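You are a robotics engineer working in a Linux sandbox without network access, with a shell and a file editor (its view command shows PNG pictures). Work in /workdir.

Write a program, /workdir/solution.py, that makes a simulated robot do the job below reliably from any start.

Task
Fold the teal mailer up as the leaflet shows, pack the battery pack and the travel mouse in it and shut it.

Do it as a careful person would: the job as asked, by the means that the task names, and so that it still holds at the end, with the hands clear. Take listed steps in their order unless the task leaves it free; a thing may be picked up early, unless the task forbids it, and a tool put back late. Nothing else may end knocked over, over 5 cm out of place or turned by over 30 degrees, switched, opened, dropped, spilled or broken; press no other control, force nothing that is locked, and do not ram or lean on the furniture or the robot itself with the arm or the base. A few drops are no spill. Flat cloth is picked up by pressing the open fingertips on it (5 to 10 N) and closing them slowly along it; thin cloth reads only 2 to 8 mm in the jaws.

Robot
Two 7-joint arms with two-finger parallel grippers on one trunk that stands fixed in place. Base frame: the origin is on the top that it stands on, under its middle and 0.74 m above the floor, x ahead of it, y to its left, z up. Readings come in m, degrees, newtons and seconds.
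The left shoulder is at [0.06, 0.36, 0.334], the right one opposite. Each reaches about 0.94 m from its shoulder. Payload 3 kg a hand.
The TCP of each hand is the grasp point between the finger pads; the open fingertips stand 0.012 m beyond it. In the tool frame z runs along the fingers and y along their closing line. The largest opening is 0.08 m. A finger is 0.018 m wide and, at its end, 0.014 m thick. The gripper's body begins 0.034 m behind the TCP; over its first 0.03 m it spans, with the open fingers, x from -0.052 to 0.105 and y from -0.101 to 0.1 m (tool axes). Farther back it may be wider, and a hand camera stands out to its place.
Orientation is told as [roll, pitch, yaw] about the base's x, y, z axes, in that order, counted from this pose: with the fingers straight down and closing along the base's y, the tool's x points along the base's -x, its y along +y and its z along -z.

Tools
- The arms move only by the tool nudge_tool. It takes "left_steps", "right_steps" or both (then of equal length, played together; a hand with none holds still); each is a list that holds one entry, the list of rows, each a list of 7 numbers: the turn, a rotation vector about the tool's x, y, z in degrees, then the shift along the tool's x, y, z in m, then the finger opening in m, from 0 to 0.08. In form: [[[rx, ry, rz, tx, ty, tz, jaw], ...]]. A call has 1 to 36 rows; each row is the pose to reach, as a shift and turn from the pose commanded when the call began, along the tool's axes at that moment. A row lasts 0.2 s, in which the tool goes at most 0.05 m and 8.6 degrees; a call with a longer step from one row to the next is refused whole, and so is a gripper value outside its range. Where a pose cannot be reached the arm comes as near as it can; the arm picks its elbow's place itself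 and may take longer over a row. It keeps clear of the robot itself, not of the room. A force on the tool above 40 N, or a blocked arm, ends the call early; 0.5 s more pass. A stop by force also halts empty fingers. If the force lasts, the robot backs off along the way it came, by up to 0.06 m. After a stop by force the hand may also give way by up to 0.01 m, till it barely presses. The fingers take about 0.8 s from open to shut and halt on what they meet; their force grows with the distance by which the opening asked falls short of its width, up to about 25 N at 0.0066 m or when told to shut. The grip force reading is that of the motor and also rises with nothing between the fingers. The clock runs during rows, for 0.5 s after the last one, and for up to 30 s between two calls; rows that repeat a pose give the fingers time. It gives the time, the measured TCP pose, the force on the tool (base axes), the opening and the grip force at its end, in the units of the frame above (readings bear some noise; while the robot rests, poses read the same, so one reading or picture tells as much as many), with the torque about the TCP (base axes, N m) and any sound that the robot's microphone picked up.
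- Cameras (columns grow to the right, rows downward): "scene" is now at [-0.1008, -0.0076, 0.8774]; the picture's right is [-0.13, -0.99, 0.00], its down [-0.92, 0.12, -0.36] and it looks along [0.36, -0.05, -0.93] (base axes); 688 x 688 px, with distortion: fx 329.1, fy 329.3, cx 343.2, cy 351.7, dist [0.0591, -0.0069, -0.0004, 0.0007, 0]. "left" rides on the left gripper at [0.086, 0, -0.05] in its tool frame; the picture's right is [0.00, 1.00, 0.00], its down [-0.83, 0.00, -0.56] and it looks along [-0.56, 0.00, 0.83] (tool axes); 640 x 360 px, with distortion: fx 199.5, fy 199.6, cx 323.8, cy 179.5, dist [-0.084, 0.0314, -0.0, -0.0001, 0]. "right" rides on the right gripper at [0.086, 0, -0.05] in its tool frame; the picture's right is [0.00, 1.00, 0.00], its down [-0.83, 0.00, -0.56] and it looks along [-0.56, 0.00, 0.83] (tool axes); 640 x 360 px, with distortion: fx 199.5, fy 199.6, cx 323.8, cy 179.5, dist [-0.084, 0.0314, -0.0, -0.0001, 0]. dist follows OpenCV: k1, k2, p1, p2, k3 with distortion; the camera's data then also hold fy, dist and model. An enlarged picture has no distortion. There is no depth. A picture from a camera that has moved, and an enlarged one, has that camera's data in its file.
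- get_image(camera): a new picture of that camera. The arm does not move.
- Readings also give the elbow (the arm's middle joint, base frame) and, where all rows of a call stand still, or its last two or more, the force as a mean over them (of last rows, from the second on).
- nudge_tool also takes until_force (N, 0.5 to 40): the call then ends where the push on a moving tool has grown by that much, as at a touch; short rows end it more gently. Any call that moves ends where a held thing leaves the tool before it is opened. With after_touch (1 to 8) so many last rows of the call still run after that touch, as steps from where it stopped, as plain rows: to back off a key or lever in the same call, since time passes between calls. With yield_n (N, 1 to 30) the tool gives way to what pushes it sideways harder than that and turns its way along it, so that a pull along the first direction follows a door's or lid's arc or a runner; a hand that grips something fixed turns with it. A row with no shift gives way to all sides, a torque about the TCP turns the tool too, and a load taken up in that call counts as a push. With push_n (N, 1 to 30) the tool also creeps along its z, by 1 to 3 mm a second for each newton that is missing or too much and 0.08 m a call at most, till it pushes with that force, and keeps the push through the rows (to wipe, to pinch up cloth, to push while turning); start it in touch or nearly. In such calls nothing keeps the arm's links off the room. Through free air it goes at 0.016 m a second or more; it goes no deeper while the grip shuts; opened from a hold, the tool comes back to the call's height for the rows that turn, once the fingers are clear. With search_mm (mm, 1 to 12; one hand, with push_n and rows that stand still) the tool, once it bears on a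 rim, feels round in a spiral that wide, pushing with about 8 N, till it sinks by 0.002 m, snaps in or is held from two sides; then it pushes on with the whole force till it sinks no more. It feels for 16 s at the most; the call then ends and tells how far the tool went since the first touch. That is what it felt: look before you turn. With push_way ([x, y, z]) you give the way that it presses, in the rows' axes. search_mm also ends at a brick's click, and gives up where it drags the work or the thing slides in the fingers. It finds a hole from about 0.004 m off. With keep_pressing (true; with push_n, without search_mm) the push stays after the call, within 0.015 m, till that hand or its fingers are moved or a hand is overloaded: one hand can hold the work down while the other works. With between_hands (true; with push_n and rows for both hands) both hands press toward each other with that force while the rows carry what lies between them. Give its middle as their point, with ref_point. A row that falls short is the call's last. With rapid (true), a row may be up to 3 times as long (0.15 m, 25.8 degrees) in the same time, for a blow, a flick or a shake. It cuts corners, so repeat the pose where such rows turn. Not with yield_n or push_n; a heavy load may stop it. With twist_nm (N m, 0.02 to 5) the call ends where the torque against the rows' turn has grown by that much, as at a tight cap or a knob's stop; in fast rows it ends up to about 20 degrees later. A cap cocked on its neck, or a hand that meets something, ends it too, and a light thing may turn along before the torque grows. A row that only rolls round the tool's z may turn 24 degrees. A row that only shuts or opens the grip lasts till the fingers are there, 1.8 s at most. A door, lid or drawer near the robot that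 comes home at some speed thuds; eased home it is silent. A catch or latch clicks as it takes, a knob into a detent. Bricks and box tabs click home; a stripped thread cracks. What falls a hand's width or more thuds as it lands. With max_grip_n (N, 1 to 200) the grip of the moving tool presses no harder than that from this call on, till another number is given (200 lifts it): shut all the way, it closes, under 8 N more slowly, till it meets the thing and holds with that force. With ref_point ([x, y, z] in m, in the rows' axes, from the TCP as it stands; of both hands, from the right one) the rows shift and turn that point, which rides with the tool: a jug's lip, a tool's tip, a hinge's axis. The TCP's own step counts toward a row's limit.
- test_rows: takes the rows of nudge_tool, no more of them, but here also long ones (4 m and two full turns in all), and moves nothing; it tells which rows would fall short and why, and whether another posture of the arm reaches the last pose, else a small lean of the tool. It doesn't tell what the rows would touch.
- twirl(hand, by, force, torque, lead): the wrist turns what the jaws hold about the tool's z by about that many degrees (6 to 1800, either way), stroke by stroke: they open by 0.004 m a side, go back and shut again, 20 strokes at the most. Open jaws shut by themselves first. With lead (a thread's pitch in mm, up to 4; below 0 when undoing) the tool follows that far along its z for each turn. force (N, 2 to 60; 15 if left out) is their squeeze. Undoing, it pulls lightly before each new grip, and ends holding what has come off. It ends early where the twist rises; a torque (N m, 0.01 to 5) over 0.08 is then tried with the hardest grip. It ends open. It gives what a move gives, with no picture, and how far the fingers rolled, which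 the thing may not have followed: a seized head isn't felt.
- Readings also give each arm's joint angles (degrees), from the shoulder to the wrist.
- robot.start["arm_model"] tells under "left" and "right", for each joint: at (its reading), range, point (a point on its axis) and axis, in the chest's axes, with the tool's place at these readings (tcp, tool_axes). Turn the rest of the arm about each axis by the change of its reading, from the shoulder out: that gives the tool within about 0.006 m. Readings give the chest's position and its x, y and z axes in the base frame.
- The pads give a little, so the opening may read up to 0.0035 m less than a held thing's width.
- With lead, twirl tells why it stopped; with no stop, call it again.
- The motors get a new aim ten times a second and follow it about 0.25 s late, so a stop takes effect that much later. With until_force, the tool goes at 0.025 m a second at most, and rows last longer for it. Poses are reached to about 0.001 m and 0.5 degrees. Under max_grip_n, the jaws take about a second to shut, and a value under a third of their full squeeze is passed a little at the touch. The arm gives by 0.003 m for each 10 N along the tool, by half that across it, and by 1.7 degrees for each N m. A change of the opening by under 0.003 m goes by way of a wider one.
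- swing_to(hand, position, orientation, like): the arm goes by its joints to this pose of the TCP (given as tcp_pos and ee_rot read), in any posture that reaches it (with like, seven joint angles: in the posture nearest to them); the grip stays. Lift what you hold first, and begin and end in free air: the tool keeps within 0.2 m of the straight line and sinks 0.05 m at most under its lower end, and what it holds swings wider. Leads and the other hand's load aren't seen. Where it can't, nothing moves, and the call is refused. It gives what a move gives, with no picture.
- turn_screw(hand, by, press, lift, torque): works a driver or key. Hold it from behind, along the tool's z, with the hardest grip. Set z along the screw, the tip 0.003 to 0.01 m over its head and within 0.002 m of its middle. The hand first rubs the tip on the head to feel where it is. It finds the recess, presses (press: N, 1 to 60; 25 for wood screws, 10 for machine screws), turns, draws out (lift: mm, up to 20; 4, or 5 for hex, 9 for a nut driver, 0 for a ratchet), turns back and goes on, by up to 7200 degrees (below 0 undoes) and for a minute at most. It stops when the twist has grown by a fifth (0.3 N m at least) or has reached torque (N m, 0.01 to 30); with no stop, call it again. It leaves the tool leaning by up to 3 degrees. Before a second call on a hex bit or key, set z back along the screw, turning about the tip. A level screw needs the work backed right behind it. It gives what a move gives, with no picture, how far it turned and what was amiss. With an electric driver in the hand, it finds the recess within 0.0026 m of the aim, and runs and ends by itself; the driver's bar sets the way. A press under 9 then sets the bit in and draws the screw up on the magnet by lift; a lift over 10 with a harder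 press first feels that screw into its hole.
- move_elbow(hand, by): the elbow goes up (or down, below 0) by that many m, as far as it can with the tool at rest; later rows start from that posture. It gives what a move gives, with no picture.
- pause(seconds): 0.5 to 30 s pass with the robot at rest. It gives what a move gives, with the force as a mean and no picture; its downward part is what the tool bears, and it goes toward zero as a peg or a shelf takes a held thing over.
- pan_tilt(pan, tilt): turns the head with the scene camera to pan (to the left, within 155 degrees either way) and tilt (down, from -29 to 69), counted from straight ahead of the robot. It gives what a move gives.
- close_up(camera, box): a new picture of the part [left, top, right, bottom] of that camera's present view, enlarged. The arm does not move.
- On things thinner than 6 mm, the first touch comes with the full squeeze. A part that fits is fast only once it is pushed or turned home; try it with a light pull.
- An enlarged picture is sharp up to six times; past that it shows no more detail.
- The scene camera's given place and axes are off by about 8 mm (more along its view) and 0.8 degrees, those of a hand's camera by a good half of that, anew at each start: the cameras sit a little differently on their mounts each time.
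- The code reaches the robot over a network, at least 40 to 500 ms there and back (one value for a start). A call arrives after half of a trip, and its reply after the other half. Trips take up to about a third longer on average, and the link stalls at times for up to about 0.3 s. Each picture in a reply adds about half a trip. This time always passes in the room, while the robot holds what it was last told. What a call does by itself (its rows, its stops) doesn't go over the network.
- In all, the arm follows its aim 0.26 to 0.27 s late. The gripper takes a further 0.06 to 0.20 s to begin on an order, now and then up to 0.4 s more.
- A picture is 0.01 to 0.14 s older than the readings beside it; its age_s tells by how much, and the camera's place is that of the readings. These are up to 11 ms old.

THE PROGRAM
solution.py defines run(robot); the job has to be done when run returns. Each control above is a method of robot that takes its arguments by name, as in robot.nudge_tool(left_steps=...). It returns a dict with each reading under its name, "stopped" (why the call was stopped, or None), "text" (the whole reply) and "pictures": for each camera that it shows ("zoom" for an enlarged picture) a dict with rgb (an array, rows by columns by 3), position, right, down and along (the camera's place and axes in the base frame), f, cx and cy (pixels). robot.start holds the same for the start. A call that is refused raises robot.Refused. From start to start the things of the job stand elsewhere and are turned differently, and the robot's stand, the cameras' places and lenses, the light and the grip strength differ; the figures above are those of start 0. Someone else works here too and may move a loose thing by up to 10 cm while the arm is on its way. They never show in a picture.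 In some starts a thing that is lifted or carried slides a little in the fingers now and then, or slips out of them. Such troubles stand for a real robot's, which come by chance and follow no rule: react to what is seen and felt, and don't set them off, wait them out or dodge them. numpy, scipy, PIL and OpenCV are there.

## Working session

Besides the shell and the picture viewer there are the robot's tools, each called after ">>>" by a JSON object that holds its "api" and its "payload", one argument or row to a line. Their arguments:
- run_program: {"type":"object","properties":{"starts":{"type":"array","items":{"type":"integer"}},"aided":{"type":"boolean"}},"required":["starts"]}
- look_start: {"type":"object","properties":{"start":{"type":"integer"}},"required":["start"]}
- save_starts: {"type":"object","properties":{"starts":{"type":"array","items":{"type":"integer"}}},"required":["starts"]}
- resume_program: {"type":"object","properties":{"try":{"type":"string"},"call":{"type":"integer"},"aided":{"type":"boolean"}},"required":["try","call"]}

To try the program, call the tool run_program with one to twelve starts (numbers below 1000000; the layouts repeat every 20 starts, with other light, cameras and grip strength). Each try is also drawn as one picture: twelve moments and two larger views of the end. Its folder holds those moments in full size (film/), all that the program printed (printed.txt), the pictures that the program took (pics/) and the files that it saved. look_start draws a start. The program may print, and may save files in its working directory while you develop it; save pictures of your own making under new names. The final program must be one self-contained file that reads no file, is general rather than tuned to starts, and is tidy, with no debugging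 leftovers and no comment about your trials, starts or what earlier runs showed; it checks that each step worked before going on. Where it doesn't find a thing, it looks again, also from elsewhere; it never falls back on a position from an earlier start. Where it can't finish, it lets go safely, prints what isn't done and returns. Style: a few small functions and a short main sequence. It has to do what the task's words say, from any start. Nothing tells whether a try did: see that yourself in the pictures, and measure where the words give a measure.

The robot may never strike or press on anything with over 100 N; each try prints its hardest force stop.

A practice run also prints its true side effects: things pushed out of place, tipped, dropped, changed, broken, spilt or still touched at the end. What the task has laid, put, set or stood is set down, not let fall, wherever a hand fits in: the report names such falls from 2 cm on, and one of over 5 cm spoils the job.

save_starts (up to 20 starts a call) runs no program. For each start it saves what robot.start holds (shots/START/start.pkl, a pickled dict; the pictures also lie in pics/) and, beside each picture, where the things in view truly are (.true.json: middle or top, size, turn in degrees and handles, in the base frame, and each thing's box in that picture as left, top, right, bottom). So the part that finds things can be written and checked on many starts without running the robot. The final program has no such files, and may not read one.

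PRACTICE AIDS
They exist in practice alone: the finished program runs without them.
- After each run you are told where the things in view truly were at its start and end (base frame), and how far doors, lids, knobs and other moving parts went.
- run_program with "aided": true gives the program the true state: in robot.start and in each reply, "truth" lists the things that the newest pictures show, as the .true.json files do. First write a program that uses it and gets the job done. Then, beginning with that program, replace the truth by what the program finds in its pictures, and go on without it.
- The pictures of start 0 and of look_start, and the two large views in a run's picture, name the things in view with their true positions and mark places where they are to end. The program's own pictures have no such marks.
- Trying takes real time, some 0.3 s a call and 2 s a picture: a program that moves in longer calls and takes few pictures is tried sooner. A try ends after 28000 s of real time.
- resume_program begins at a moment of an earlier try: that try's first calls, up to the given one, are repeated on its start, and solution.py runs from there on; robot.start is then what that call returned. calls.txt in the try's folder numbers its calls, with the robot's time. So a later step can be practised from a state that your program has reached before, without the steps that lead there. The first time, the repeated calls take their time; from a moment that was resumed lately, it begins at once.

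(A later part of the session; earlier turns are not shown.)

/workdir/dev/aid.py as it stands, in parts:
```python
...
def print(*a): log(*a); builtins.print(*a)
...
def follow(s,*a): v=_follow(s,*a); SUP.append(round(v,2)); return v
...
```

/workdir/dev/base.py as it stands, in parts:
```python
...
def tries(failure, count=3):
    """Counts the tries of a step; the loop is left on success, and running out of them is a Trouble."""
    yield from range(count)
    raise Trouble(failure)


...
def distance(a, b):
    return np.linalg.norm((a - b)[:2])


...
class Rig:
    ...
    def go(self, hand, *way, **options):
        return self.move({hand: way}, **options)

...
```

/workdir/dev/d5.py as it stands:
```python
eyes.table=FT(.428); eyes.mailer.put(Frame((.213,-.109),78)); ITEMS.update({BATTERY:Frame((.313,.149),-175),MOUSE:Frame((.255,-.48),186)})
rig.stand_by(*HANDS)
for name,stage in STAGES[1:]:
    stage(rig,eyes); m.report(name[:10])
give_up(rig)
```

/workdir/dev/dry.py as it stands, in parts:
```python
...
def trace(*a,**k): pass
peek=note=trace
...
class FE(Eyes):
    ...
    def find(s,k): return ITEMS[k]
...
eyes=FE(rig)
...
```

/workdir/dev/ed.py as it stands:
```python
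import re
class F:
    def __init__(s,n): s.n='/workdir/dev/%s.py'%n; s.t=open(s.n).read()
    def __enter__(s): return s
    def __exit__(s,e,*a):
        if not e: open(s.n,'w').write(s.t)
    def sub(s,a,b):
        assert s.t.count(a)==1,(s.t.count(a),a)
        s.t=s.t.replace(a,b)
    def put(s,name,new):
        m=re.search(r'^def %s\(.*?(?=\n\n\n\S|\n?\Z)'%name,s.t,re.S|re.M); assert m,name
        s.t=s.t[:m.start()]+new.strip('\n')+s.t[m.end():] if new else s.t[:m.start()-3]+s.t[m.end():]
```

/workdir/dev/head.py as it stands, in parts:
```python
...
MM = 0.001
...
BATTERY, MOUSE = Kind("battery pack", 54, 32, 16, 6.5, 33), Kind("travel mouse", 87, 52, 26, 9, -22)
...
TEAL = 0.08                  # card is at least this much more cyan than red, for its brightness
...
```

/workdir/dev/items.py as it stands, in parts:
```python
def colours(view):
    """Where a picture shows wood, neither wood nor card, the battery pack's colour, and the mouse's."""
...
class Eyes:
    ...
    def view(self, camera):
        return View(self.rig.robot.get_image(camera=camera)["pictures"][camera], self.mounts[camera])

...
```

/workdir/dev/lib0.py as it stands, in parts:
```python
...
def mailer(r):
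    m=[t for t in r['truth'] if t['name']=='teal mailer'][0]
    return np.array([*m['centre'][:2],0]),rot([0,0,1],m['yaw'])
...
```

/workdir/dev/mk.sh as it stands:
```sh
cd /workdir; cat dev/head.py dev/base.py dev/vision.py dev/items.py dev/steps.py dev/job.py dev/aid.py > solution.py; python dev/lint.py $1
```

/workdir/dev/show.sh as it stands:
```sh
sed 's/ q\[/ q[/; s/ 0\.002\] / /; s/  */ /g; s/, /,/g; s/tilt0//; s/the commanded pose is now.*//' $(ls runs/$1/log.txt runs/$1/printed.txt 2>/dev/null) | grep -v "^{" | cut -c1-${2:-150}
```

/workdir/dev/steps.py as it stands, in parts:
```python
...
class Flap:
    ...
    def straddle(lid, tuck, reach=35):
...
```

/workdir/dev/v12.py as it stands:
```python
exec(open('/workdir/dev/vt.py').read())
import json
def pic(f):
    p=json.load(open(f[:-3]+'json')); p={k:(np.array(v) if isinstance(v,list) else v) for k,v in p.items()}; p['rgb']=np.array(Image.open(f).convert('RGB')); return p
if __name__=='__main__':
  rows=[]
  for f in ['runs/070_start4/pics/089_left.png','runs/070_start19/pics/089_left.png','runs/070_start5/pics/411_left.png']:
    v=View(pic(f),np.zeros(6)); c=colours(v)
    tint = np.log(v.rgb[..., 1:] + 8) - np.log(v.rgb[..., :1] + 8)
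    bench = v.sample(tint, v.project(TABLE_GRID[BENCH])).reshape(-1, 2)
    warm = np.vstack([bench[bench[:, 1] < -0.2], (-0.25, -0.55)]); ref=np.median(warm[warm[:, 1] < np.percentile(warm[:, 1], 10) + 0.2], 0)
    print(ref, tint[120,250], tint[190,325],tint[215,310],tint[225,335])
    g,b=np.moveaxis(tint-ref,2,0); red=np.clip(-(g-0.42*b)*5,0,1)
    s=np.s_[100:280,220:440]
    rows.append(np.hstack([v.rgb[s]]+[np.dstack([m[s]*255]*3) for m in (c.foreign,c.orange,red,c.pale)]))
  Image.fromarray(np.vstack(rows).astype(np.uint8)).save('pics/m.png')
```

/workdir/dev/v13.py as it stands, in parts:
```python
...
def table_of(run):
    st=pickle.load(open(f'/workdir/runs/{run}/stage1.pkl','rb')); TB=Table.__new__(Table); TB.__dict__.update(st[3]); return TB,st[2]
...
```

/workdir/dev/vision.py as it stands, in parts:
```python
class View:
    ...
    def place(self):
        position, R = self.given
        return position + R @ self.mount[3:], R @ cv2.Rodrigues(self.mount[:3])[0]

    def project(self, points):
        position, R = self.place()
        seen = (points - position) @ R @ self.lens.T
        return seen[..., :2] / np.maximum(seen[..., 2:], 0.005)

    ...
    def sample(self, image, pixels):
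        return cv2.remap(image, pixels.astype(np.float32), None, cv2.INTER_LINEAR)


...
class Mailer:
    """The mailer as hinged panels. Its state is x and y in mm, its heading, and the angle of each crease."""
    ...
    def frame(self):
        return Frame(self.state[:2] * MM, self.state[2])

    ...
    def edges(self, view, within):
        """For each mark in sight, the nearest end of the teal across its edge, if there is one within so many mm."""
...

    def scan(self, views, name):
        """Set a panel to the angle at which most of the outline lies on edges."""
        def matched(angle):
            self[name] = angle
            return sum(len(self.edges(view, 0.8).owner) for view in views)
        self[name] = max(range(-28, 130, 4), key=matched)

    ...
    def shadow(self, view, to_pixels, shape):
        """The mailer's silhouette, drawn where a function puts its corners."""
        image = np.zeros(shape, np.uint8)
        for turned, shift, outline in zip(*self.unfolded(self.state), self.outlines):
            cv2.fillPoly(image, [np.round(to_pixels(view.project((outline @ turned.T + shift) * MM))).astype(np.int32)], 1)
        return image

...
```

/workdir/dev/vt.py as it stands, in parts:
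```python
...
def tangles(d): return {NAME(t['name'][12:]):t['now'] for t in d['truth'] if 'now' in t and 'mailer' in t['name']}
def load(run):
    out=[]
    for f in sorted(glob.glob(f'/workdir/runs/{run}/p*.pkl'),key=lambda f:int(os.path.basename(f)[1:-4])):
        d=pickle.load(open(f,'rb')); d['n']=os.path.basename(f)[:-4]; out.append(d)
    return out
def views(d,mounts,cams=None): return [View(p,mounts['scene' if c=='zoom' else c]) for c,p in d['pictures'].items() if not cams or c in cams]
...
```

View /workdir/pics/m.png

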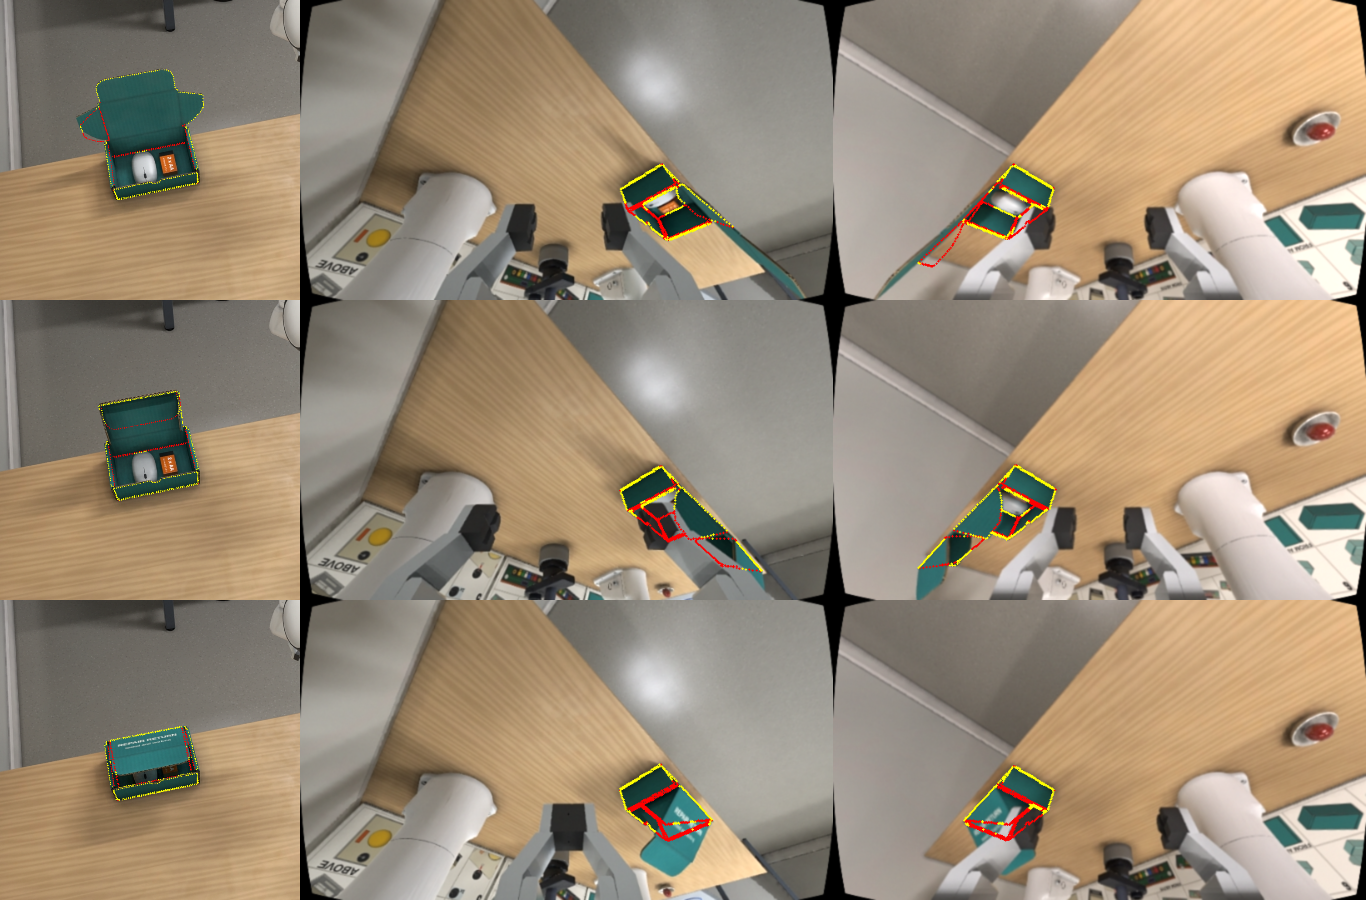

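```bash
cd /workdir; python - <<'EOF'
import sys; sys.path.insert(0,'dev')
from ed import F
with F('vision') as f:
    f.sub('''        """Set a panel to the angle at which most of the outline lies on edges."""
        def matched(angle):
            self[name] = angle
            return sum(len(self.edges(view, 0.8).owner) for view in views)
''','''        """Set a panel to the angle at which most of the outline lies on edges and least teal is left over."""
        def matched(angle):
            self[name] = angle
            return sum(len(self.edges(view, 0.8).owner) - self.uncovered(view) / KK for view in views)
''')
    f.sub('''    def scan(self''','''    def uncovered(self, view):
        """The area of the teal in a picture that lies outside the mailer's silhouette, in square mm."""
        scale = view.lens[0, 0] * MM / np.linalg.norm(self.frame().origin - view.place()[0])
        covered = cv2.dilate(self.shadow(view, np.asarray, view.teal.shape), np.ones((3, 3)), iterations=round(2.5 * scale))
        return np.count_nonzero((view.teal > TEAL) & (covered == 0)) / scale ** 2

    def scan(self''')
EOF
cat > dev/v16.py <<'EOF'
exec(open('/workdir/dev/vt.py').read())
KK=float(sys.argv[1]); sh=lambda k:''.join(w[0] for w in k.split()).upper() if ' ' in k else k
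for run in sys.argv[2:]:
    out=[]; t0=time.time(); n=0
    for d in load(run):
        if d['tag'][0]!='look' or not d['tag'][1] or not tangles(d): continue
        _,ch,before,after,loose,mounts=d['tag']; M=Mailer(); M.state=before.copy(); M.loose=loose; T=tangles(d)
        M.state[:3]=after[:3]
        for k in ('tuck','left wing','right wing'):
            if k not in ch and abs(M[k]-T[k])>25 and 'lid' in ch and T['lid']<40: M[k]=T[k]
        M.follow(views(d,mounts),ch); n+=1
        e=[f"{sh(k)}{T[k]:.0f}{M[k]-T[k]:+.0f}" for k in ch if abs(M[k]-T[k])>4]
        if e: out.append(d['n']+':'+','.join(e))
    print(run[4:],n,'%.1fs'%((time.time()-t0)/max(n,1)),' '.join(out),flush=True)
EOF
(python dev/v16.py 40 070_start{1,2,5,7,8} & python dev/v16.py 40 070_start{10,11,13,17,18}; wait)
```

```text
Traceback (most recent call last):
  File "/workdir/dev/v16.py", line 10, in <module>
    if k not in ch and abs(M[k]-T[k])>25 and 'lid' in ch and T['lid']<40: M[k]=T[k]
                                ~^^^
KeyError: 'right wing'
Traceback (most recent call last):
  File "/workdir/dev/v16.py", line 10, in <module>
    if k not in ch and abs(M[k]-T[k])>25 and 'lid' in ch and T['lid']<40: M[k]=T[k]
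                                ~^^^
KeyError: 'tuck'
```

```bash
cd /workdir; sed -i "s/if k not in ch and abs/if k in T and 'lid' in T and k not in ch and abs/; s/for k in ch if abs/for k in ch if k in T and abs/" dev/v16.py; (python dev/v16.py 40 070_start{1,2,5,7,8} & python dev/v16.py 40 070_start{10,11,13,17,18}; wait)
```

```text
start1 15 2.5s p95:RW102+5 p103:lid95+5
start10 16 2.5s p96:RW103+5 p104:lid94+4
start2 15 2.6s 
start11 17 2.5s p91:RW103+5
start5 10 2.2s 
start13 18 3.0s p74:LW1+28 p83:RW101-74,tuck-1+9 p87:RW101+6
start7 16 3.0s p82:LW102+13,tuck-1+5 p83:RW1+5,tuck-1+6 p98:lid94+5
start17 15 3.1s p92:RW102+7
start8 15 3.2s p81:LW1+24
start18 18 3.0s p93:RW101-63,tuck37+5
```

```bash
cd /workdir; python - <<'EOF'
import sys; sys.path.insert(0,'dev')
from ed import F
with F('vision') as f:
    f.sub('''        """The area of the teal in a picture that lies outside the mailer's silhouette, in square mm."""
        scale = view.lens[0, 0] * MM / np.linalg.norm(self.frame().origin - view.place()[0])
        covered = cv2.dilate(self.shadow(view, np.asarray, view.teal.shape), np.ones((3, 3)), iterations=round(2.5 * scale))
        return np.count_nonzero((view.teal > TEAL) & (covered == 0)) / scale ** 2
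''','''        """By how many square mm the silhouette misses the teal in a picture; card that may be hidden counts less."""
        scale = view.lens[0, 0] * MM / np.linalg.norm(self.frame().origin - view.place()[0])
        shadow, teal, rim = self.shadow(view, np.asarray, view.teal.shape), view.teal > TEAL, np.ones((2 * round(2 * scale) + 1,) * 2)
        return (np.sum(teal > cv2.dilate(shadow, rim)) + np.sum(teal < cv2.erode(shadow, rim)) * WW) / scale ** 2
''')
EOF
sed -i 's/^KK=float(sys.argv\[1\]);/KK,WW=map(float,sys.argv[1].split(","));/' dev/v16.py
(python dev/v16.py 30,0.4 070_start{1,2,5,7,8} & python dev/v16.py 30,0.4 070_start{10,11,13,17,18}; wait)
```

```text
start1 15 3.4s p95:RW102+5 p103:lid95+5
start10 16 3.4s p17:FW88+47 p88:LW100+24 p96:RW103+5 p104:lid94+4
start2 15 4.0s 
start11 17 3.8s p91:RW103+17
start5 10 2.8s p17:FW88+49
start13 18 2.7s p83:RW101+5 p87:RW101+6
start7 16 2.4s p14:FW87+31 p82:LW102+13,tuck-1+5 p83:RW1+5,tuck-1+6 p98:lid94+5
start17 15 2.6s p92:RW102+7
start8 15 2.7s p93:RW98+8
start18 18 2.7s p89:RW100+13 p93:RW101+8
```

```bash
cd /workdir; python - <<'EOF'
import sys; sys.path.insert(0,'dev')
from ed import F
with F('vision') as f:
    f.sub('''            return sum(len(self.edges(view, 0.8).owner) - self.uncovered(view) / KK for view in views)
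''','''            seen = sum(len(self.edges(view, 0.8).owner) - self.uncovered(view) / KK for view in views)
            return seen - min(abs(angle - expected), 30) * PP

        expected = self[name]
''')
EOF
sed -i 's/^KK,WW=/KK,WW,PP=/' dev/v16.py
(python dev/v16.py 35,0.15,0.4 070_start{1,2,5,7,8} & python dev/v16.py 35,0.15,0.4 070_start{10,11,13,17,18}; wait)
```

```text
start1 15 2.8s p95:RW102+5 p103:lid95+5
start10 16 2.7s p104:lid94+4
start2 15 3.2s 
start11 17 3.3s 
start5 10 2.8s 
start13 18 2.9s p83:RW101+5 p87:RW101+6
start7 16 2.6s p82:LW102+13,tuck-1+5 p83:RW1+5,tuck-1+6 p98:lid94+5
start17 15 3.1s p92:RW102+7
start8 15 3.2s 
start18 18 3.1s 
```

```bash
cd /workdir; for s in 1 2 7 8 10 11 13 17 18; do echo "-- $s" $(grep "^==" runs/070_start$s/log.txt | awk '{printf "%d ", $(NF-1)}'); sh dev/show.sh 070_start$s 150 | grep "STOP\|REFUSED\|ELBOW\|TXT" | grep -v "left the tool" | head -8; done
```

```text
-- 1 0 29 58 175 300 474 596 628 687 744 822
TXT 459.7 heard: click,click
TXT 576.0 heard: click,click
-- 2 0 29 56 170 293 448 559 591 649 705 781
TXT 439.0 heard: click,click
TXT 539.7 heard: click,click
-- 7 0 31 31 182 309 489 608 668 730 790 872
TXT 483.2 heard: click,click
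TXT 587.6 heard: click,click
-- 8 0 35 87 223 366 563 711 751 825 892 989
TXT 552.3 heard: click,click
TXT 688.0 heard: click,click
-- 10 0 34 68 230 368 567 699 740 842 910 1001
TXT 556.4 heard: click,click
STOP 660.9 #293 nudge_tool stopped in row 6 (left hand): the force on the tool passed its limit at 40 N (the readings are from after the stop); 
TXT 677.1 heard: click,click
-- 11 0 35 72 256 399 593 731 772 845 913 1006
STOP 97.4 #49 nudge_tool stopped in row 17 (left hand): the force on the tool passed its limit at 40 N (the readings are from after the stop); 
TXT 575.9 heard: click,click
TXT 708.8 heard: click,click
-- 13 0 31 61 184 314 481 601 635 699 759 880
TXT 465.8 heard: click,click
TXT 579.9 heard: click,click
-- 17 0 29 57 176 298 459 569 602 685 742 822
TXT 445.4 heard: click,click
TXT 549.4 heard: click,click
-- 18 0 34 34 196 331 515 640 708 776 836 1047
TXT 504.7 heard: click,click
TXT 618.5 heard: click,click
```

```bash
cd /workdir; python - <<'EOF'
import sys; sys.path.insert(0,'dev')
from ed import F
with F('vision') as f:
    f.sub('/ KK for','/ 35 for'); f.sub('* PP','* 0.4'); f.sub('* WW','* 0.15')
    f.sub('''"""Set a panel to the angle at which most of the outline lies on edges and least teal is left over."""''','''"""Set a panel to the angle that suits the pictures best; where they don't tell, to the one expected."""''')
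    f.sub('def uncovered','def misfit'); f.sub('self.uncovered','self.misfit')
EOF
sh dev/show.sh 070_start10 170 | grep -B9 -A22 "^STOP 660"; echo; sh dev/show.sh 070_start11 170 | grep -B6 -A12 "^STOP 97"; sed -n 45,52p runs/070_start11/calls.txt
```

```text
 p59 r RIW=10 ROW=90 RWT=81 @[0.402,-0.002] -90
145 t=646 r p[0.394,-0.0776,0.0406] d[ 1.2 -0.3 1. ] F[-0.1,-1.0,2.4] g0.0334 q[ 38 20 2 148 -4 12 43]
 p60 r RBE=94 RIW=53 RWT=90 @[0.402,-0.002] -90
 p61 LOOK t=646 #287 [0.32,0.25] err[ 0.3 0.6 -0.2] | @[0.402,-0.002] -90
STOP 652.8 #288 nudge_tool stopped in row 5 (right hand): the held thing left the tool; 
jaw t=654 r p[0.3923,-0.0832,0.0411] d[-0. -0.4 0.1] F[2.9,-1.2,-0.7] g0.0238 q[ 38 19 2 149 -3 12 43]
 p62 r RBE=92 RIW=66 @[0.401,-0.003] -91
jaw t=658 r p[0.3925,-0.0899,0.0418] d[ 0.2 -0.6 -0.2] F[0.4,-3.9,0.3] g0.0136 q[ 16 20 21 152 8 3 28]
 p63 r RBE=89 RIW=97 RWT=75 @[0.402,-0.003] -91
STOP 660.9 #293 nudge_tool stopped in row 6 (left hand): the force on the tool passed its limit at 40 N (the readings are from after the stop); 
sq t=661 r p[0.3927,-0.0896,0.0423] d[0. 0. 0.] F[0.0,0.0,-0.7] g0.0089 q[ 36 19 2 149 -1 12 40]
 p64 r LBE=89 LFE=89 RIW=111 RWT=69 @[0.402,-0.002] -90
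 p65 LOOK t=661 #297 [0.38,0.28] err[ 0.8 1.5 -0.2] | @[0.402,-0.002] -90
palm t=672 r p[0.3923,-0.0892,0.0358] d[0. 0. 0.] F[-1.1,-2.1,-0.3] g0.009 q[ 37 20 2 149 -2 11 41]
 p66 r LWT=88 @[0.401,-0.002] -91
TXT 677.1 heard: click,click
seat t=677 r p[0.3937,-0.0882,0.0277] d[-0.5 -0.5 7.3] F[-3.1,-3.3,24.2] g0.0094 q[ 37 22 2 149 -2 9 40]
 p67 r RIW=92 RWT=88 @[0.402,-0.001] -90
seat t=681 r p[0.394,-0.0869,0.0278] d[-0.4 -0.4 6.8] F[-2.8,-2.2,22.5] g0.0126 q[ 36 22 2 149 -1 8 40]
 p68 r RBE=91 @[0.402,-0.001] -90
== packing the battery pack 699.6 #310
 p69 LOOK t=700 #313 [0.68] err[ 0.7 0.7 -0.3] | RBE=89 @[0.401,-0.001] -90
 find p70 battery pack 0.00 [0.386 0.291] 20 err [ 0.6 -0.1] 2
 close battery pack 0.88 [0.386 0.29 ] 18 err [ 1.1 -1.1] 0
item t=717 l p[0.3865,0.2899,0.0189] d[ 0.2 -0.4 0.1] F[-0.2,0.2,0.0] g0.0316 q[ 12 17 0 164 -2 -1 32]
 p71 LOOK t=717 #325 [0.69] err[ 0.4 0.7 -0.4] | @[0.401,-0.001] -90
 p72 l @[0.401,-0.001] -90
in t=729 l p[0.4024,-0.0344,0.031] d[-1.1 0.1 0.2] F[0.6,0.0,-1.0] g0.0316 q[ 37 30 10 131 -14 20 58]
 p73 LOOK t=740 #334 [0.68] err[ 0.8 0.8 -0.3] | @[0.401,-0.001] -90
== packing the travel mouse 740.0 #335
 p74 LOOK t=740 #338 [0.68] err[ 0.8 0.8 -0.3] | @[0.401,-0.001] -90
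 find p75 travel mouse 0.00 [ 0.305 -0.431] 5 err [-0.3 0.6] -1

item t=60 l p[0.3951,0.2575,0.019] d[1.5 0.3 0.2] F[0.5,-1.0,-0.3] g0.0311 q[ 17 18 -1 161 -3 1 24]
shifted t=65 l p[0.3866,0.2922,0.0194] d[0.9 1.4 0.1] F[0.5,-0.3,0.3] g0.0311 q[ 12 17 -1 164 -1 -2 22]
 find p04 battery pack 0.00 [0.384 0.295] 181 err [-0.8 -2.8] -8
 find p05 travel mouse 0.00 [ 0.286 -0.378] 5 err [0.8 0.4] -0
== the front wall 72.9 #42
 p06 LOOK t=73 #45 [0.73] FW~0 err[ 0.3 -0.6 0. ] | @[0.266,-0.035] 61
STOP 97.4 #49 nudge_tool stopped in row 17 (left hand): the force on the tool passed its limit at 40 N (the readings are from after the stop); 
dragged t=97 l p[0.2797,-0.0132,0.0181] d[ 0.1 -0. 0.4] F[-0.1,-0.3,1.5] g0.0796 q[ 57 28 -4 133 38 45 21]
 p07 LOOK t=104 #54 [0.74] FW~0 err[ 0.3 -0.6 0.1] | @[0.3,-0.036] 60
dragged t=130 l p[0.4072,-0.0132,0.0181] d[-0.2 -0.3 2.2] F[-4.6,-2.3,9.6] g0.0796 q[ 47 37 -5 115 28 55 20]
 p08 LOOK t=137 #64 [0.02,0.77] FW~1 err[ 0.3 -0.6 -0. ] | @[0.407,-0.039] 59
dragged t=156 l p[0.4173,-0.0157,0.0179] d[-0.1 -0.2 2.2] F[-3.8,-1.5,9.2] g0.08 q[ 42 38 -1 113 24 55 23]
 p09 LOOK t=163 #73 [0.52] FW~108 err[ 0.2 -0.7 -0. ] !FW+108 | @[0.441,-0.04] 58
grip t=176 r p[0.5026,-0.1071,0.0261] d[-0.8 0.2 0.2] F[-1.4,1.6,1.7] g0.0025 q[ 18 45 -1 104 39 76 -67]
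 p10 r FW=34 @[0.442,-0.04] 58 tilt1
upright t=182 r p[0.4771,-0.0914,0.043] d[ 0.5 -0.7 1. ] F[0.0,-0.2,0.2] g0.0027 q[ 48 25 -13 136 18 20 -39]
down t=193 r p[0.3199,-0.0767,0.0428] d[ 0.1 -0.1 0.8] F[-0.4,0.0,2.0] g0.0026 q[ 87 19 -30 154 44 13 70]
 p11 LOOK t=203 #88 [0.66] FW~56 err[ 0.2 0.1 -0.1] | FW=56 @[0.388,-0.06] -55
folded t=226 r p[0.3843,-0.1019,0.0407] d[-1. -1.2 5.2] F[-5.0,-5.5,11.8] g0.0001 q[ 44 20 -6 158 -4 -13 9]
45 80.8 s get_image
46 88.6 s swing_to
47 91.1 s nudge_tool
48 93.2 s nudge_tool
49 97.4 s nudge_tool
50 99.5 s nudge_tool
51 104.5 s swing_to
52 104.9 s close_up
```

```bash
cd /workdir; grep -n "113\|105" dev/steps_old3.py | head
```

```text
13:BACK, LID, TUCK = 59.0, 105.0, 53.0
317:        outer_pad = np.interp(at, [90, 105, 120, 135], [104, 98, 94, 92])
584:    trace('113', rig, hand); peek(rig, holder)
```

```bash
cd /workdir; cat > dev/v17.py <<'EOF'
exec(open('/workdir/dev/v13.py').read().split("for run in sys")[0])
rows=[]
for a in sys.argv[1:]:
    run,n=a.split(':'); TB,mounts=table_of(run); d=pickle.load(open(f'runs/{run}/p{n}.pkl','rb')); V=views(d,mounts)
    P=np.array([t for t in d['truth'] if t['name']==BATTERY.name][0]['centre']); row=[]
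    for v in V[:2]:
        c=v.project(P); sc=v.lens[0,0]*.08/np.linalg.norm(P-v.place()[0]); g=np.moveaxis(np.mgrid[-1:1:160j,-1:1:160j][::-1],0,2)*sc+c; C=colours(v)
        row+=[v.sample(v.rgb,g)]+[np.dstack([v.sample(m,g)*255]*3) for m in (C.foreign,C.orange)]
    rows.append(np.hstack(row))
Image.fromarray(np.vstack(rows).astype(np.uint8)).save('pics/m.png')
EOF
python dev/v17.py 070_start13:63 070_start10:70
```

```text
(no output)
```

View /workdir/pics/m.png

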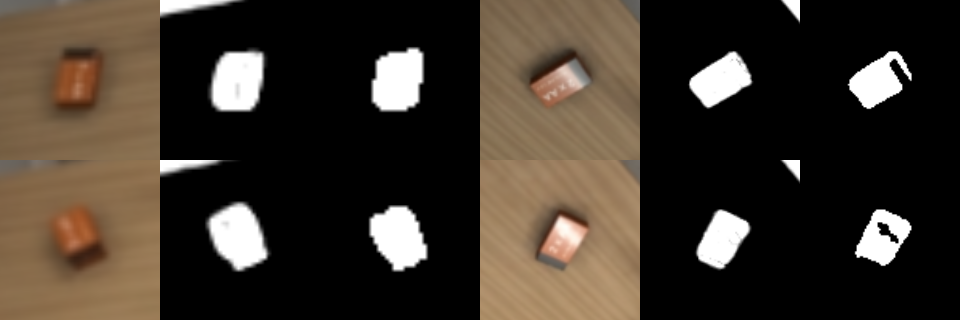

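```bash
cd /workdir; python - <<'EOF'
import sys; sys.path.insert(0,'dev')
from ed import F
with F('steps') as f:
    f.sub('''    rig.go(hand, *[straddle(48 + (tuck - 58) / 18, tuck) for tuck in np.linspace(61, 105, 16)])
    trace('113', rig, hand); peek(rig, holder)
    rig.go(hand, *[straddle(lid, np.interp(lid, [67, 76], [105, 100]), np.interp(lid, [52, 67, 76], [35, 31, 22]))
                   for lid in np.linspace(52, 76, 16)])
    trace('76', rig, hand); peek(rig, holder)
''','''    rig.go(hand, *[straddle(48 + (tuck - 58) / 18, tuck) for tuck in np.linspace(61, 102, 15)])
    for attempt in tries("the tuck did not pass inside the front wall"):
        fold = 108 + 7 * attempt
        rig.go(hand, straddle(51, fold - 6), *[straddle(51, fold)] * 2, step=0.004)
        trace('113', rig, hand); peek(rig, holder)
        way = [straddle(lid, np.interp(lid, [67, 76], [fold, 100]), np.interp(lid, [52, 67, 76], [35, 31, 22]))
               for lid in np.linspace(52, 76, 16)]
        if rig.go(hand, *way, until_force=11):
            break
    trace('76', rig, hand); peek(rig, holder)
''')
with F('job') as f:
    f.sub('''        if match > 0.5 and distance(close.origin, item.origin) < 0.018 and abs(twist) < 15:
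''','''        below = match > 0.5 and distance(close.origin, item.origin) < 0.018 and abs(twist) < 15
        if below:
''')
    f.sub('''        item = eyes.find(kind)


def clear''','''        item = close if match > 0.7 and not below else eyes.find(kind)


def clear''')
    f.sub('''        if eyes.mailer["lid"] > 84:''','''        if 84 < eyes.mailer["lid"] < 106:''')
EOF
sh dev/mk.sh; python dev/dry.py dev/d5.py | tail -5
```

```text
lint ok 1604 lines
  shift travel mouse right 24 [ 0.364 -0.225  0.   ]
packing th t 597 n225 | r err0 q4<171 q5 -37..14 q6 -1..46 q7 -132..52 ey0.43 gap173
the left w t 641 n239 | l err0 q4<159 q5 0..104 q6 46..66 q7 -132..27 ey0.36 | r err0 q4<163 q5 -74..-0 q6 8..46 q7 -132..33 ey0.36 gap73
the tuck a t 701 n260 | l err0 q4<163 q5 -74..0 q6 8..46 q7 -132..33 ey0.36 | r err0 q4<164 q5 -0..163 q6 7..74 q7 -132..62 ey0.55 gap22
shutting t t 768 n279 | l err0 q4<161 q5 0..107 q6 46..78 q7 -132..7 ey0.36 | r err0 q4<159 q5 -37..18 q6 13..72 q7 -132..-1 ey0.36 gap38
```

>>> {"api": "run_program", "payload": {
  "starts": [20,23,29,32,35,36,24,25,39,33],
  "aided": true
}}

```text
start 20: the program ran to its end; ended at 1097 s after 460 calls; force stops 2, the hardest at 40 N; side effects: none; picture: runs/071_start20/film.png
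truly, at the start (base frame, m): teal mailer middle [0.306, -0.037, 0.002], turned 110.0 degrees; battery pack middle [0.272, 0.32, 0.008], turned -108.0 degrees; teal mailer inside top [0.302, -0.038, 0.003], turned 110.0 degrees; travel mouse middle [0.305, -0.38, 0.013], turned 96.0 degrees; teal mailer left inner wall middle [0.369, -0.212, 0.002], turned to 0.0 degrees (shut 90.0, open 0.0); teal mailer left wall top middle [0.358, -0.181, 0.002], turned to 0.0 degrees (shut 90.0, open 0.0); teal mailer left outer wall middle [0.347, -0.15, 0.002], turned to -0.0 degrees (shut 90.0, open 0.0); teal mailer left front ear middle [0.421, -0.114, 0.002], turned to -0.0 degrees (shut 90.0, open 0.0); teal mailer left back ear middle [0.266, -0.17, 0.002], turned to 0.0 degrees (shut 90.0, open 0.0); teal mailer front wall middle [0.384, -0.009, 0.002], turned to 0.0 degrees (shut 90.0, open 0.0); teal mailer left lid wing middle [0.184, -0.188, 0.002], turned to 0.0 degrees (shut 90.0, open 0.0); teal mailer right front ear middle [0.346, 0.095, 0.002], turned to -0.0 degrees (shut 90.0, open 0.0); teal mailer back wall middle [0.227, -0.065, 0.002], turned to -0.0 degrees (shut 90.0, open 0.0)
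truly, at the end (base frame, m): teal mailer middle [0.403, -0.001, 0.002], turned -90.0 degrees; teal mailer right wall top middle [0.402, -0.088, 0.061], turned to 82.4 degrees (shut 90.0, open 0.0); teal mailer left wall top middle [0.403, 0.087, 0.06], turned to 92.5 degrees (shut 90.0, open 0.0); teal mailer right outer wall middle [0.402, -0.092, 0.031], turned to 89.6 degrees (shut 90.0, open 0.0); teal mailer left outer wall middle [0.403, 0.09, 0.031], turned to 89.5 degrees (shut 90.0, open 0.0); teal mailer right inner wall middle [0.402, -0.085, 0.032], turned to 96.8 degrees (shut 90.0, open 0.0); teal mailer left inner wall middle [0.403, 0.083, 0.031], turned to 86.8 degrees (shut 90.0, open 0.0); teal mailer right lid wing middle [0.405, -0.077, 0.037], turned to 99.9 degrees (shut 90.0, open 0.0); teal mailer left lid wing middle [0.406, 0.077, 0.037], turned to 95.8 degrees (shut 90.0, open 0.0); red trackball ball middle [0.153, -0.482, 0.024], turned 154.0 degrees; small white dish middle [0.153, -0.482, 0.01], turned 154.0 degrees; teal mailer lid middle [0.405, -0.001, 0.058], turned to 93.0 degrees (shut 90.0, open 0.0); teal mailer back wall middle [0.457, -0.001, 0.031], turned to 89.6 degrees (shut 90.0, open 0.0); teal mailer tuck flap middle [0.352, 0.0, 0.03], turned to 86.4 degrees (shut 90.0, open 0.0); teal mailer front wall middle [0.348, 0.0, 0.031], turned to 89.5 degrees (shut 90.0, open 0.0)
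truly, parts that move: teal mailer left inner wall turns from 90 (shut) to 0 (open) degrees: 0 at the start, 0 to 106.3 on the way, 86.8 at the end; teal mailer left wall top turns from 90 (shut) to 0 (open) degrees: 0 at the start, -0.3 to 99.3 on the way, 92.5 at the end; teal mailer left outer wall turns from 90 (shut) to 0 (open) degrees: -0 at the start, -0 to 90.5 on the way, 89.5 at the end; teal mailer left front ear turns from 90 (shut) to 0 (open) degrees: -0 at the start, -22.4 to 162.8 on the way, 89.5 at the end; teal mailer left back ear turns from 90 (shut) to 0 (open) degrees: 0 at the start, 0 to 165.1 on the way, 89.9 at the end; teal mailer front wall turns from 90 (shut) to 0 (open) degrees: 0 at the start, 0 to 146.1 on the way, 89.5 at the end; teal mailer left lid wing turns from 90 (shut) to 0 (open) degrees: 0 at the start, 0 to 172 on the way, 95.8 at the end; teal mailer right front ear turns from 90 (shut) to 0 (open) degrees: -0 at the start, -22.4 to 162.1 on the way, 89.5 at the end
The mailer is folded, packed and shut.

start 23: the program ran to its end; ended at 965 s after 451 calls; force stops 0; side effects: none; picture: runs/071_start23/film.png
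truly, at the start (base frame, m): teal mailer middle [0.29, -0.15, 0.002], turned 68.0 degrees; battery pack middle [0.174, 0.094, 0.008], turned 115.0 degrees; teal mailer inside top [0.286, -0.148, 0.003], turned 68.0 degrees; travel mouse middle [0.305, -0.48, 0.013], turned 96.0 degrees; teal mailer right front ear middle [0.407, -0.078, 0.002], turned to -0.0 degrees (shut 90.0, open 0.0); teal mailer right inner wall middle [0.359, 0.022, 0.002], turned to 0.0 degrees (shut 90.0, open 0.0); teal mailer right wall top middle [0.347, -0.008, 0.002], turned to 0.0 degrees (shut 90.0, open 0.0); teal mailer right outer wall middle [0.335, -0.038, 0.002], turned to -0.0 degrees (shut 90.0, open 0.0); teal mailer left front ear middle [0.324, -0.284, 0.002], turned to -0.0 degrees (shut 90.0, open 0.0); teal mailer front wall middle [0.367, -0.181, 0.002], turned to 0.0 degrees (shut 90.0, open 0.0); teal mailer left inner wall middle [0.22, -0.322, 0.002], turned to 0.0 degrees (shut 90.0, open 0.0); teal mailer left wall top middle [0.232, -0.292, 0.002], turned to 0.0 degrees (shut 90.0, open 0.0); teal mailer right back ear middle [0.255, -0.016, 0.002], turned to 0.0 degrees (shut 90.0, open 0.0); teal mailer left outer wall middle [0.245, -0.262, 0.002], turned to -0.0 degrees (shut 90.0, open 0.0)
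truly, at the end (base frame, m): teal mailer middle [0.402, 0.0, 0.002], turned -90.0 degrees; teal mailer right wall top middle [0.403, -0.088, 0.061], turned to 89.1 degrees (shut 90.0, open 0.0); teal mailer left wall top middle [0.402, 0.087, 0.06], turned to 91.4 degrees (shut 90.0, open 0.0); teal mailer right outer wall middle [0.403, -0.092, 0.031], turned to 89.5 degrees (shut 90.0, open 0.0); teal mailer left outer wall middle [0.402, 0.091, 0.031], turned to 89.5 degrees (shut 90.0, open 0.0); teal mailer right inner wall middle [0.402, -0.084, 0.032], turned to 90.2 degrees (shut 90.0, open 0.0); teal mailer left inner wall middle [0.402, 0.083, 0.031], turned to 87.9 degrees (shut 90.0, open 0.0); teal mailer left lid wing middle [0.405, 0.077, 0.037], turned to 94.2 degrees (shut 90.0, open 0.0); teal mailer right lid wing middle [0.406, -0.075, 0.037], turned to 102.2 degrees (shut 90.0, open 0.0); teal mailer lid middle [0.405, 0.0, 0.058], turned to 93.6 degrees (shut 90.0, open 0.0); teal mailer back wall middle [0.457, 0.0, 0.031], turned to 89.0 degrees (shut 90.0, open 0.0); teal mailer tuck flap middle [0.352, -0.001, 0.03], turned to 85.8 degrees (shut 90.0, open 0.0); teal mailer front wall middle [0.348, -0.001, 0.031], turned to 90.0 degrees (shut 90.0, open 0.0); red trackball ball middle [0.151, -0.554, 0.024], turned 175.0 degrees; small white dish middle [0.151, -0.554, 0.01], turned 175.0 degrees
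truly, parts that move: teal mailer right front ear turns from 90 (shut) to 0 (open) degrees: -0 at the start, -20 to 160 on the way, 89.5 at the end; teal mailer right inner wall turns from 90 (shut) to 0 (open) degrees: 0 at the start, 0 to 111.5 on the way, 90.2 at the end; teal mailer right wall top turns from 90 (shut) to 0 (open) degrees: 0 at the start, -0.3 to 92.4 on the way, 89.1 at the end; teal mailer right outer wall turns from 90 (shut) to 0 (open) degrees: -0 at the start, -0.1 to 90.6 on the way, 89.5 at the end; teal mailer left front ear turns from 90 (shut) to 0 (open) degrees: -0 at the start, -20 to 162.5 on the way, 89.5 at the end; teal mailer front wall turns from 90 (shut) to 0 (open) degrees: 0 at the start, 0 to 145.2 on the way, 90 at the end; teal mailer left inner wall turns from 90 (shut) to 0 (open) degrees: 0 at the start, 0 to 111.1 on the way, 87.9 at the end; teal mailer left wall top turns from 90 (shut) to 0 (open) degrees: 0 at the start, -0.2 to 98.6 on the way, 91.4 at the end
The mailer is folded, packed and shut.

start 29: the program ran to its end; ended at 1011 s after 457 calls; force stops 0; side effects: none; picture: runs/071_start29/film.png
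truly, at the start (base frame, m): teal mailer middle [0.257, -0.142, 0.002], turned 111.0 degrees; battery pack middle [0.416, 0.007, 0.008], turned -121.0 degrees; teal mailer inside top [0.253, -0.144, 0.003], turned 111.0 degrees; travel mouse middle [0.301, -0.479, 0.013], turned 95.0 degrees; teal mailer left inner wall middle [0.322, -0.316, 0.002], turned to 0.0 degrees (shut 90.0, open 0.0); teal mailer left wall top middle [0.311, -0.286, 0.002], turned to 0.0 degrees (shut 90.0, open 0.0); teal mailer left outer wall middle [0.299, -0.255, 0.002], turned to -0.0 degrees (shut 90.0, open 0.0); teal mailer left front ear middle [0.373, -0.218, 0.002], turned to -0.0 degrees (shut 90.0, open 0.0); teal mailer front wall middle [0.335, -0.113, 0.002], turned to 0.0 degrees (shut 90.0, open 0.0); teal mailer left back ear middle [0.219, -0.275, 0.002], turned to 0.0 degrees (shut 90.0, open 0.0); teal mailer right front ear middle [0.295, -0.01, 0.002], turned to -0.0 degrees (shut 90.0, open 0.0); teal mailer left lid wing middle [0.137, -0.295, 0.002], turned to 0.0 degrees (shut 90.0, open 0.0)
truly, at the end (base frame, m): teal mailer middle [0.4, 0.0, 0.002], turned -91.0 degrees; teal mailer right wall top middle [0.399, -0.088, 0.061], turned to 88.0 degrees (shut 90.0, open 0.0); teal mailer left wall top middle [0.401, 0.088, 0.061], turned to 88.0 degrees (shut 90.0, open 0.0); teal mailer right outer wall middle [0.399, -0.091, 0.031], turned to 89.5 degrees (shut 90.0, open 0.0); teal mailer left outer wall middle [0.401, 0.091, 0.031], turned to 89.5 degrees (shut 90.0, open 0.0); teal mailer right inner wall middle [0.399, -0.084, 0.032], turned to 91.3 degrees (shut 90.0, open 0.0); teal mailer left inner wall middle [0.401, 0.084, 0.032], turned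 to 91.3 degrees (shut 90.0, open 0.0); teal mailer left lid wing middle [0.405, 0.078, 0.037], turned to 94.4 degrees (shut 90.0, open 0.0); teal mailer right lid wing middle [0.403, -0.076, 0.037], turned to 100.7 degrees (shut 90.0, open 0.0); teal mailer lid middle [0.403, 0.0, 0.058], turned to 94.1 degrees (shut 90.0, open 0.0); teal mailer back wall middle [0.455, -0.001, 0.031], turned to 88.5 degrees (shut 90.0, open 0.0); teal mailer tuck flap middle [0.35, 0.0, 0.03], turned to 85.2 degrees (shut 90.0, open 0.0); teal mailer front wall middle [0.346, 0.0, 0.031], turned to 90.3 degrees (shut 90.0, open 0.0)
truly, parts that move: teal mailer left inner wall turns from 90 (shut) to 0 (open) degrees: 0 at the start, 0 to 109.7 on the way, 91.3 at the end; teal mailer left wall top turns from 90 (shut) to 0 (open) degrees: 0 at the start, -0.3 to 94.5 on the way, 88 at the end; teal mailer left outer wall turns from 90 (shut) to 0 (open) degrees: -0 at the start, -0 to 90.5 on the way, 89.5 at the end; teal mailer left front ear turns from 90 (shut) to 0 (open) degrees: -0 at the start, -25.8 to 163.6 on the way, 89.5 at the end; teal mailer front wall turns from 90 (shut) to 0 (open) degrees: 0 at the start, 0 to 147.3 on the way, 90.3 at the end; teal mailer left back ear turns from 90 (shut) to 0 (open) degrees: 0 at the start, 0 to 164.8 on the way, 89.8 at the end; teal mailer right front ear turns from 90 (shut) to 0 (open) degrees: -0 at the start, -25.8 to 161.3 on the way, 89.5 at the end; teal mailer left lid wing turns from 90 (shut) to 0 (open) degrees: 0 at the start, 0 to 168.3 on the way, 94.4 at the end
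The mailer is folded, packed and shut.

start 32: the program ran to its end; ended at 917 s after 449 calls; force stops 0; side effects: none; picture: runs/071_start32/film.png
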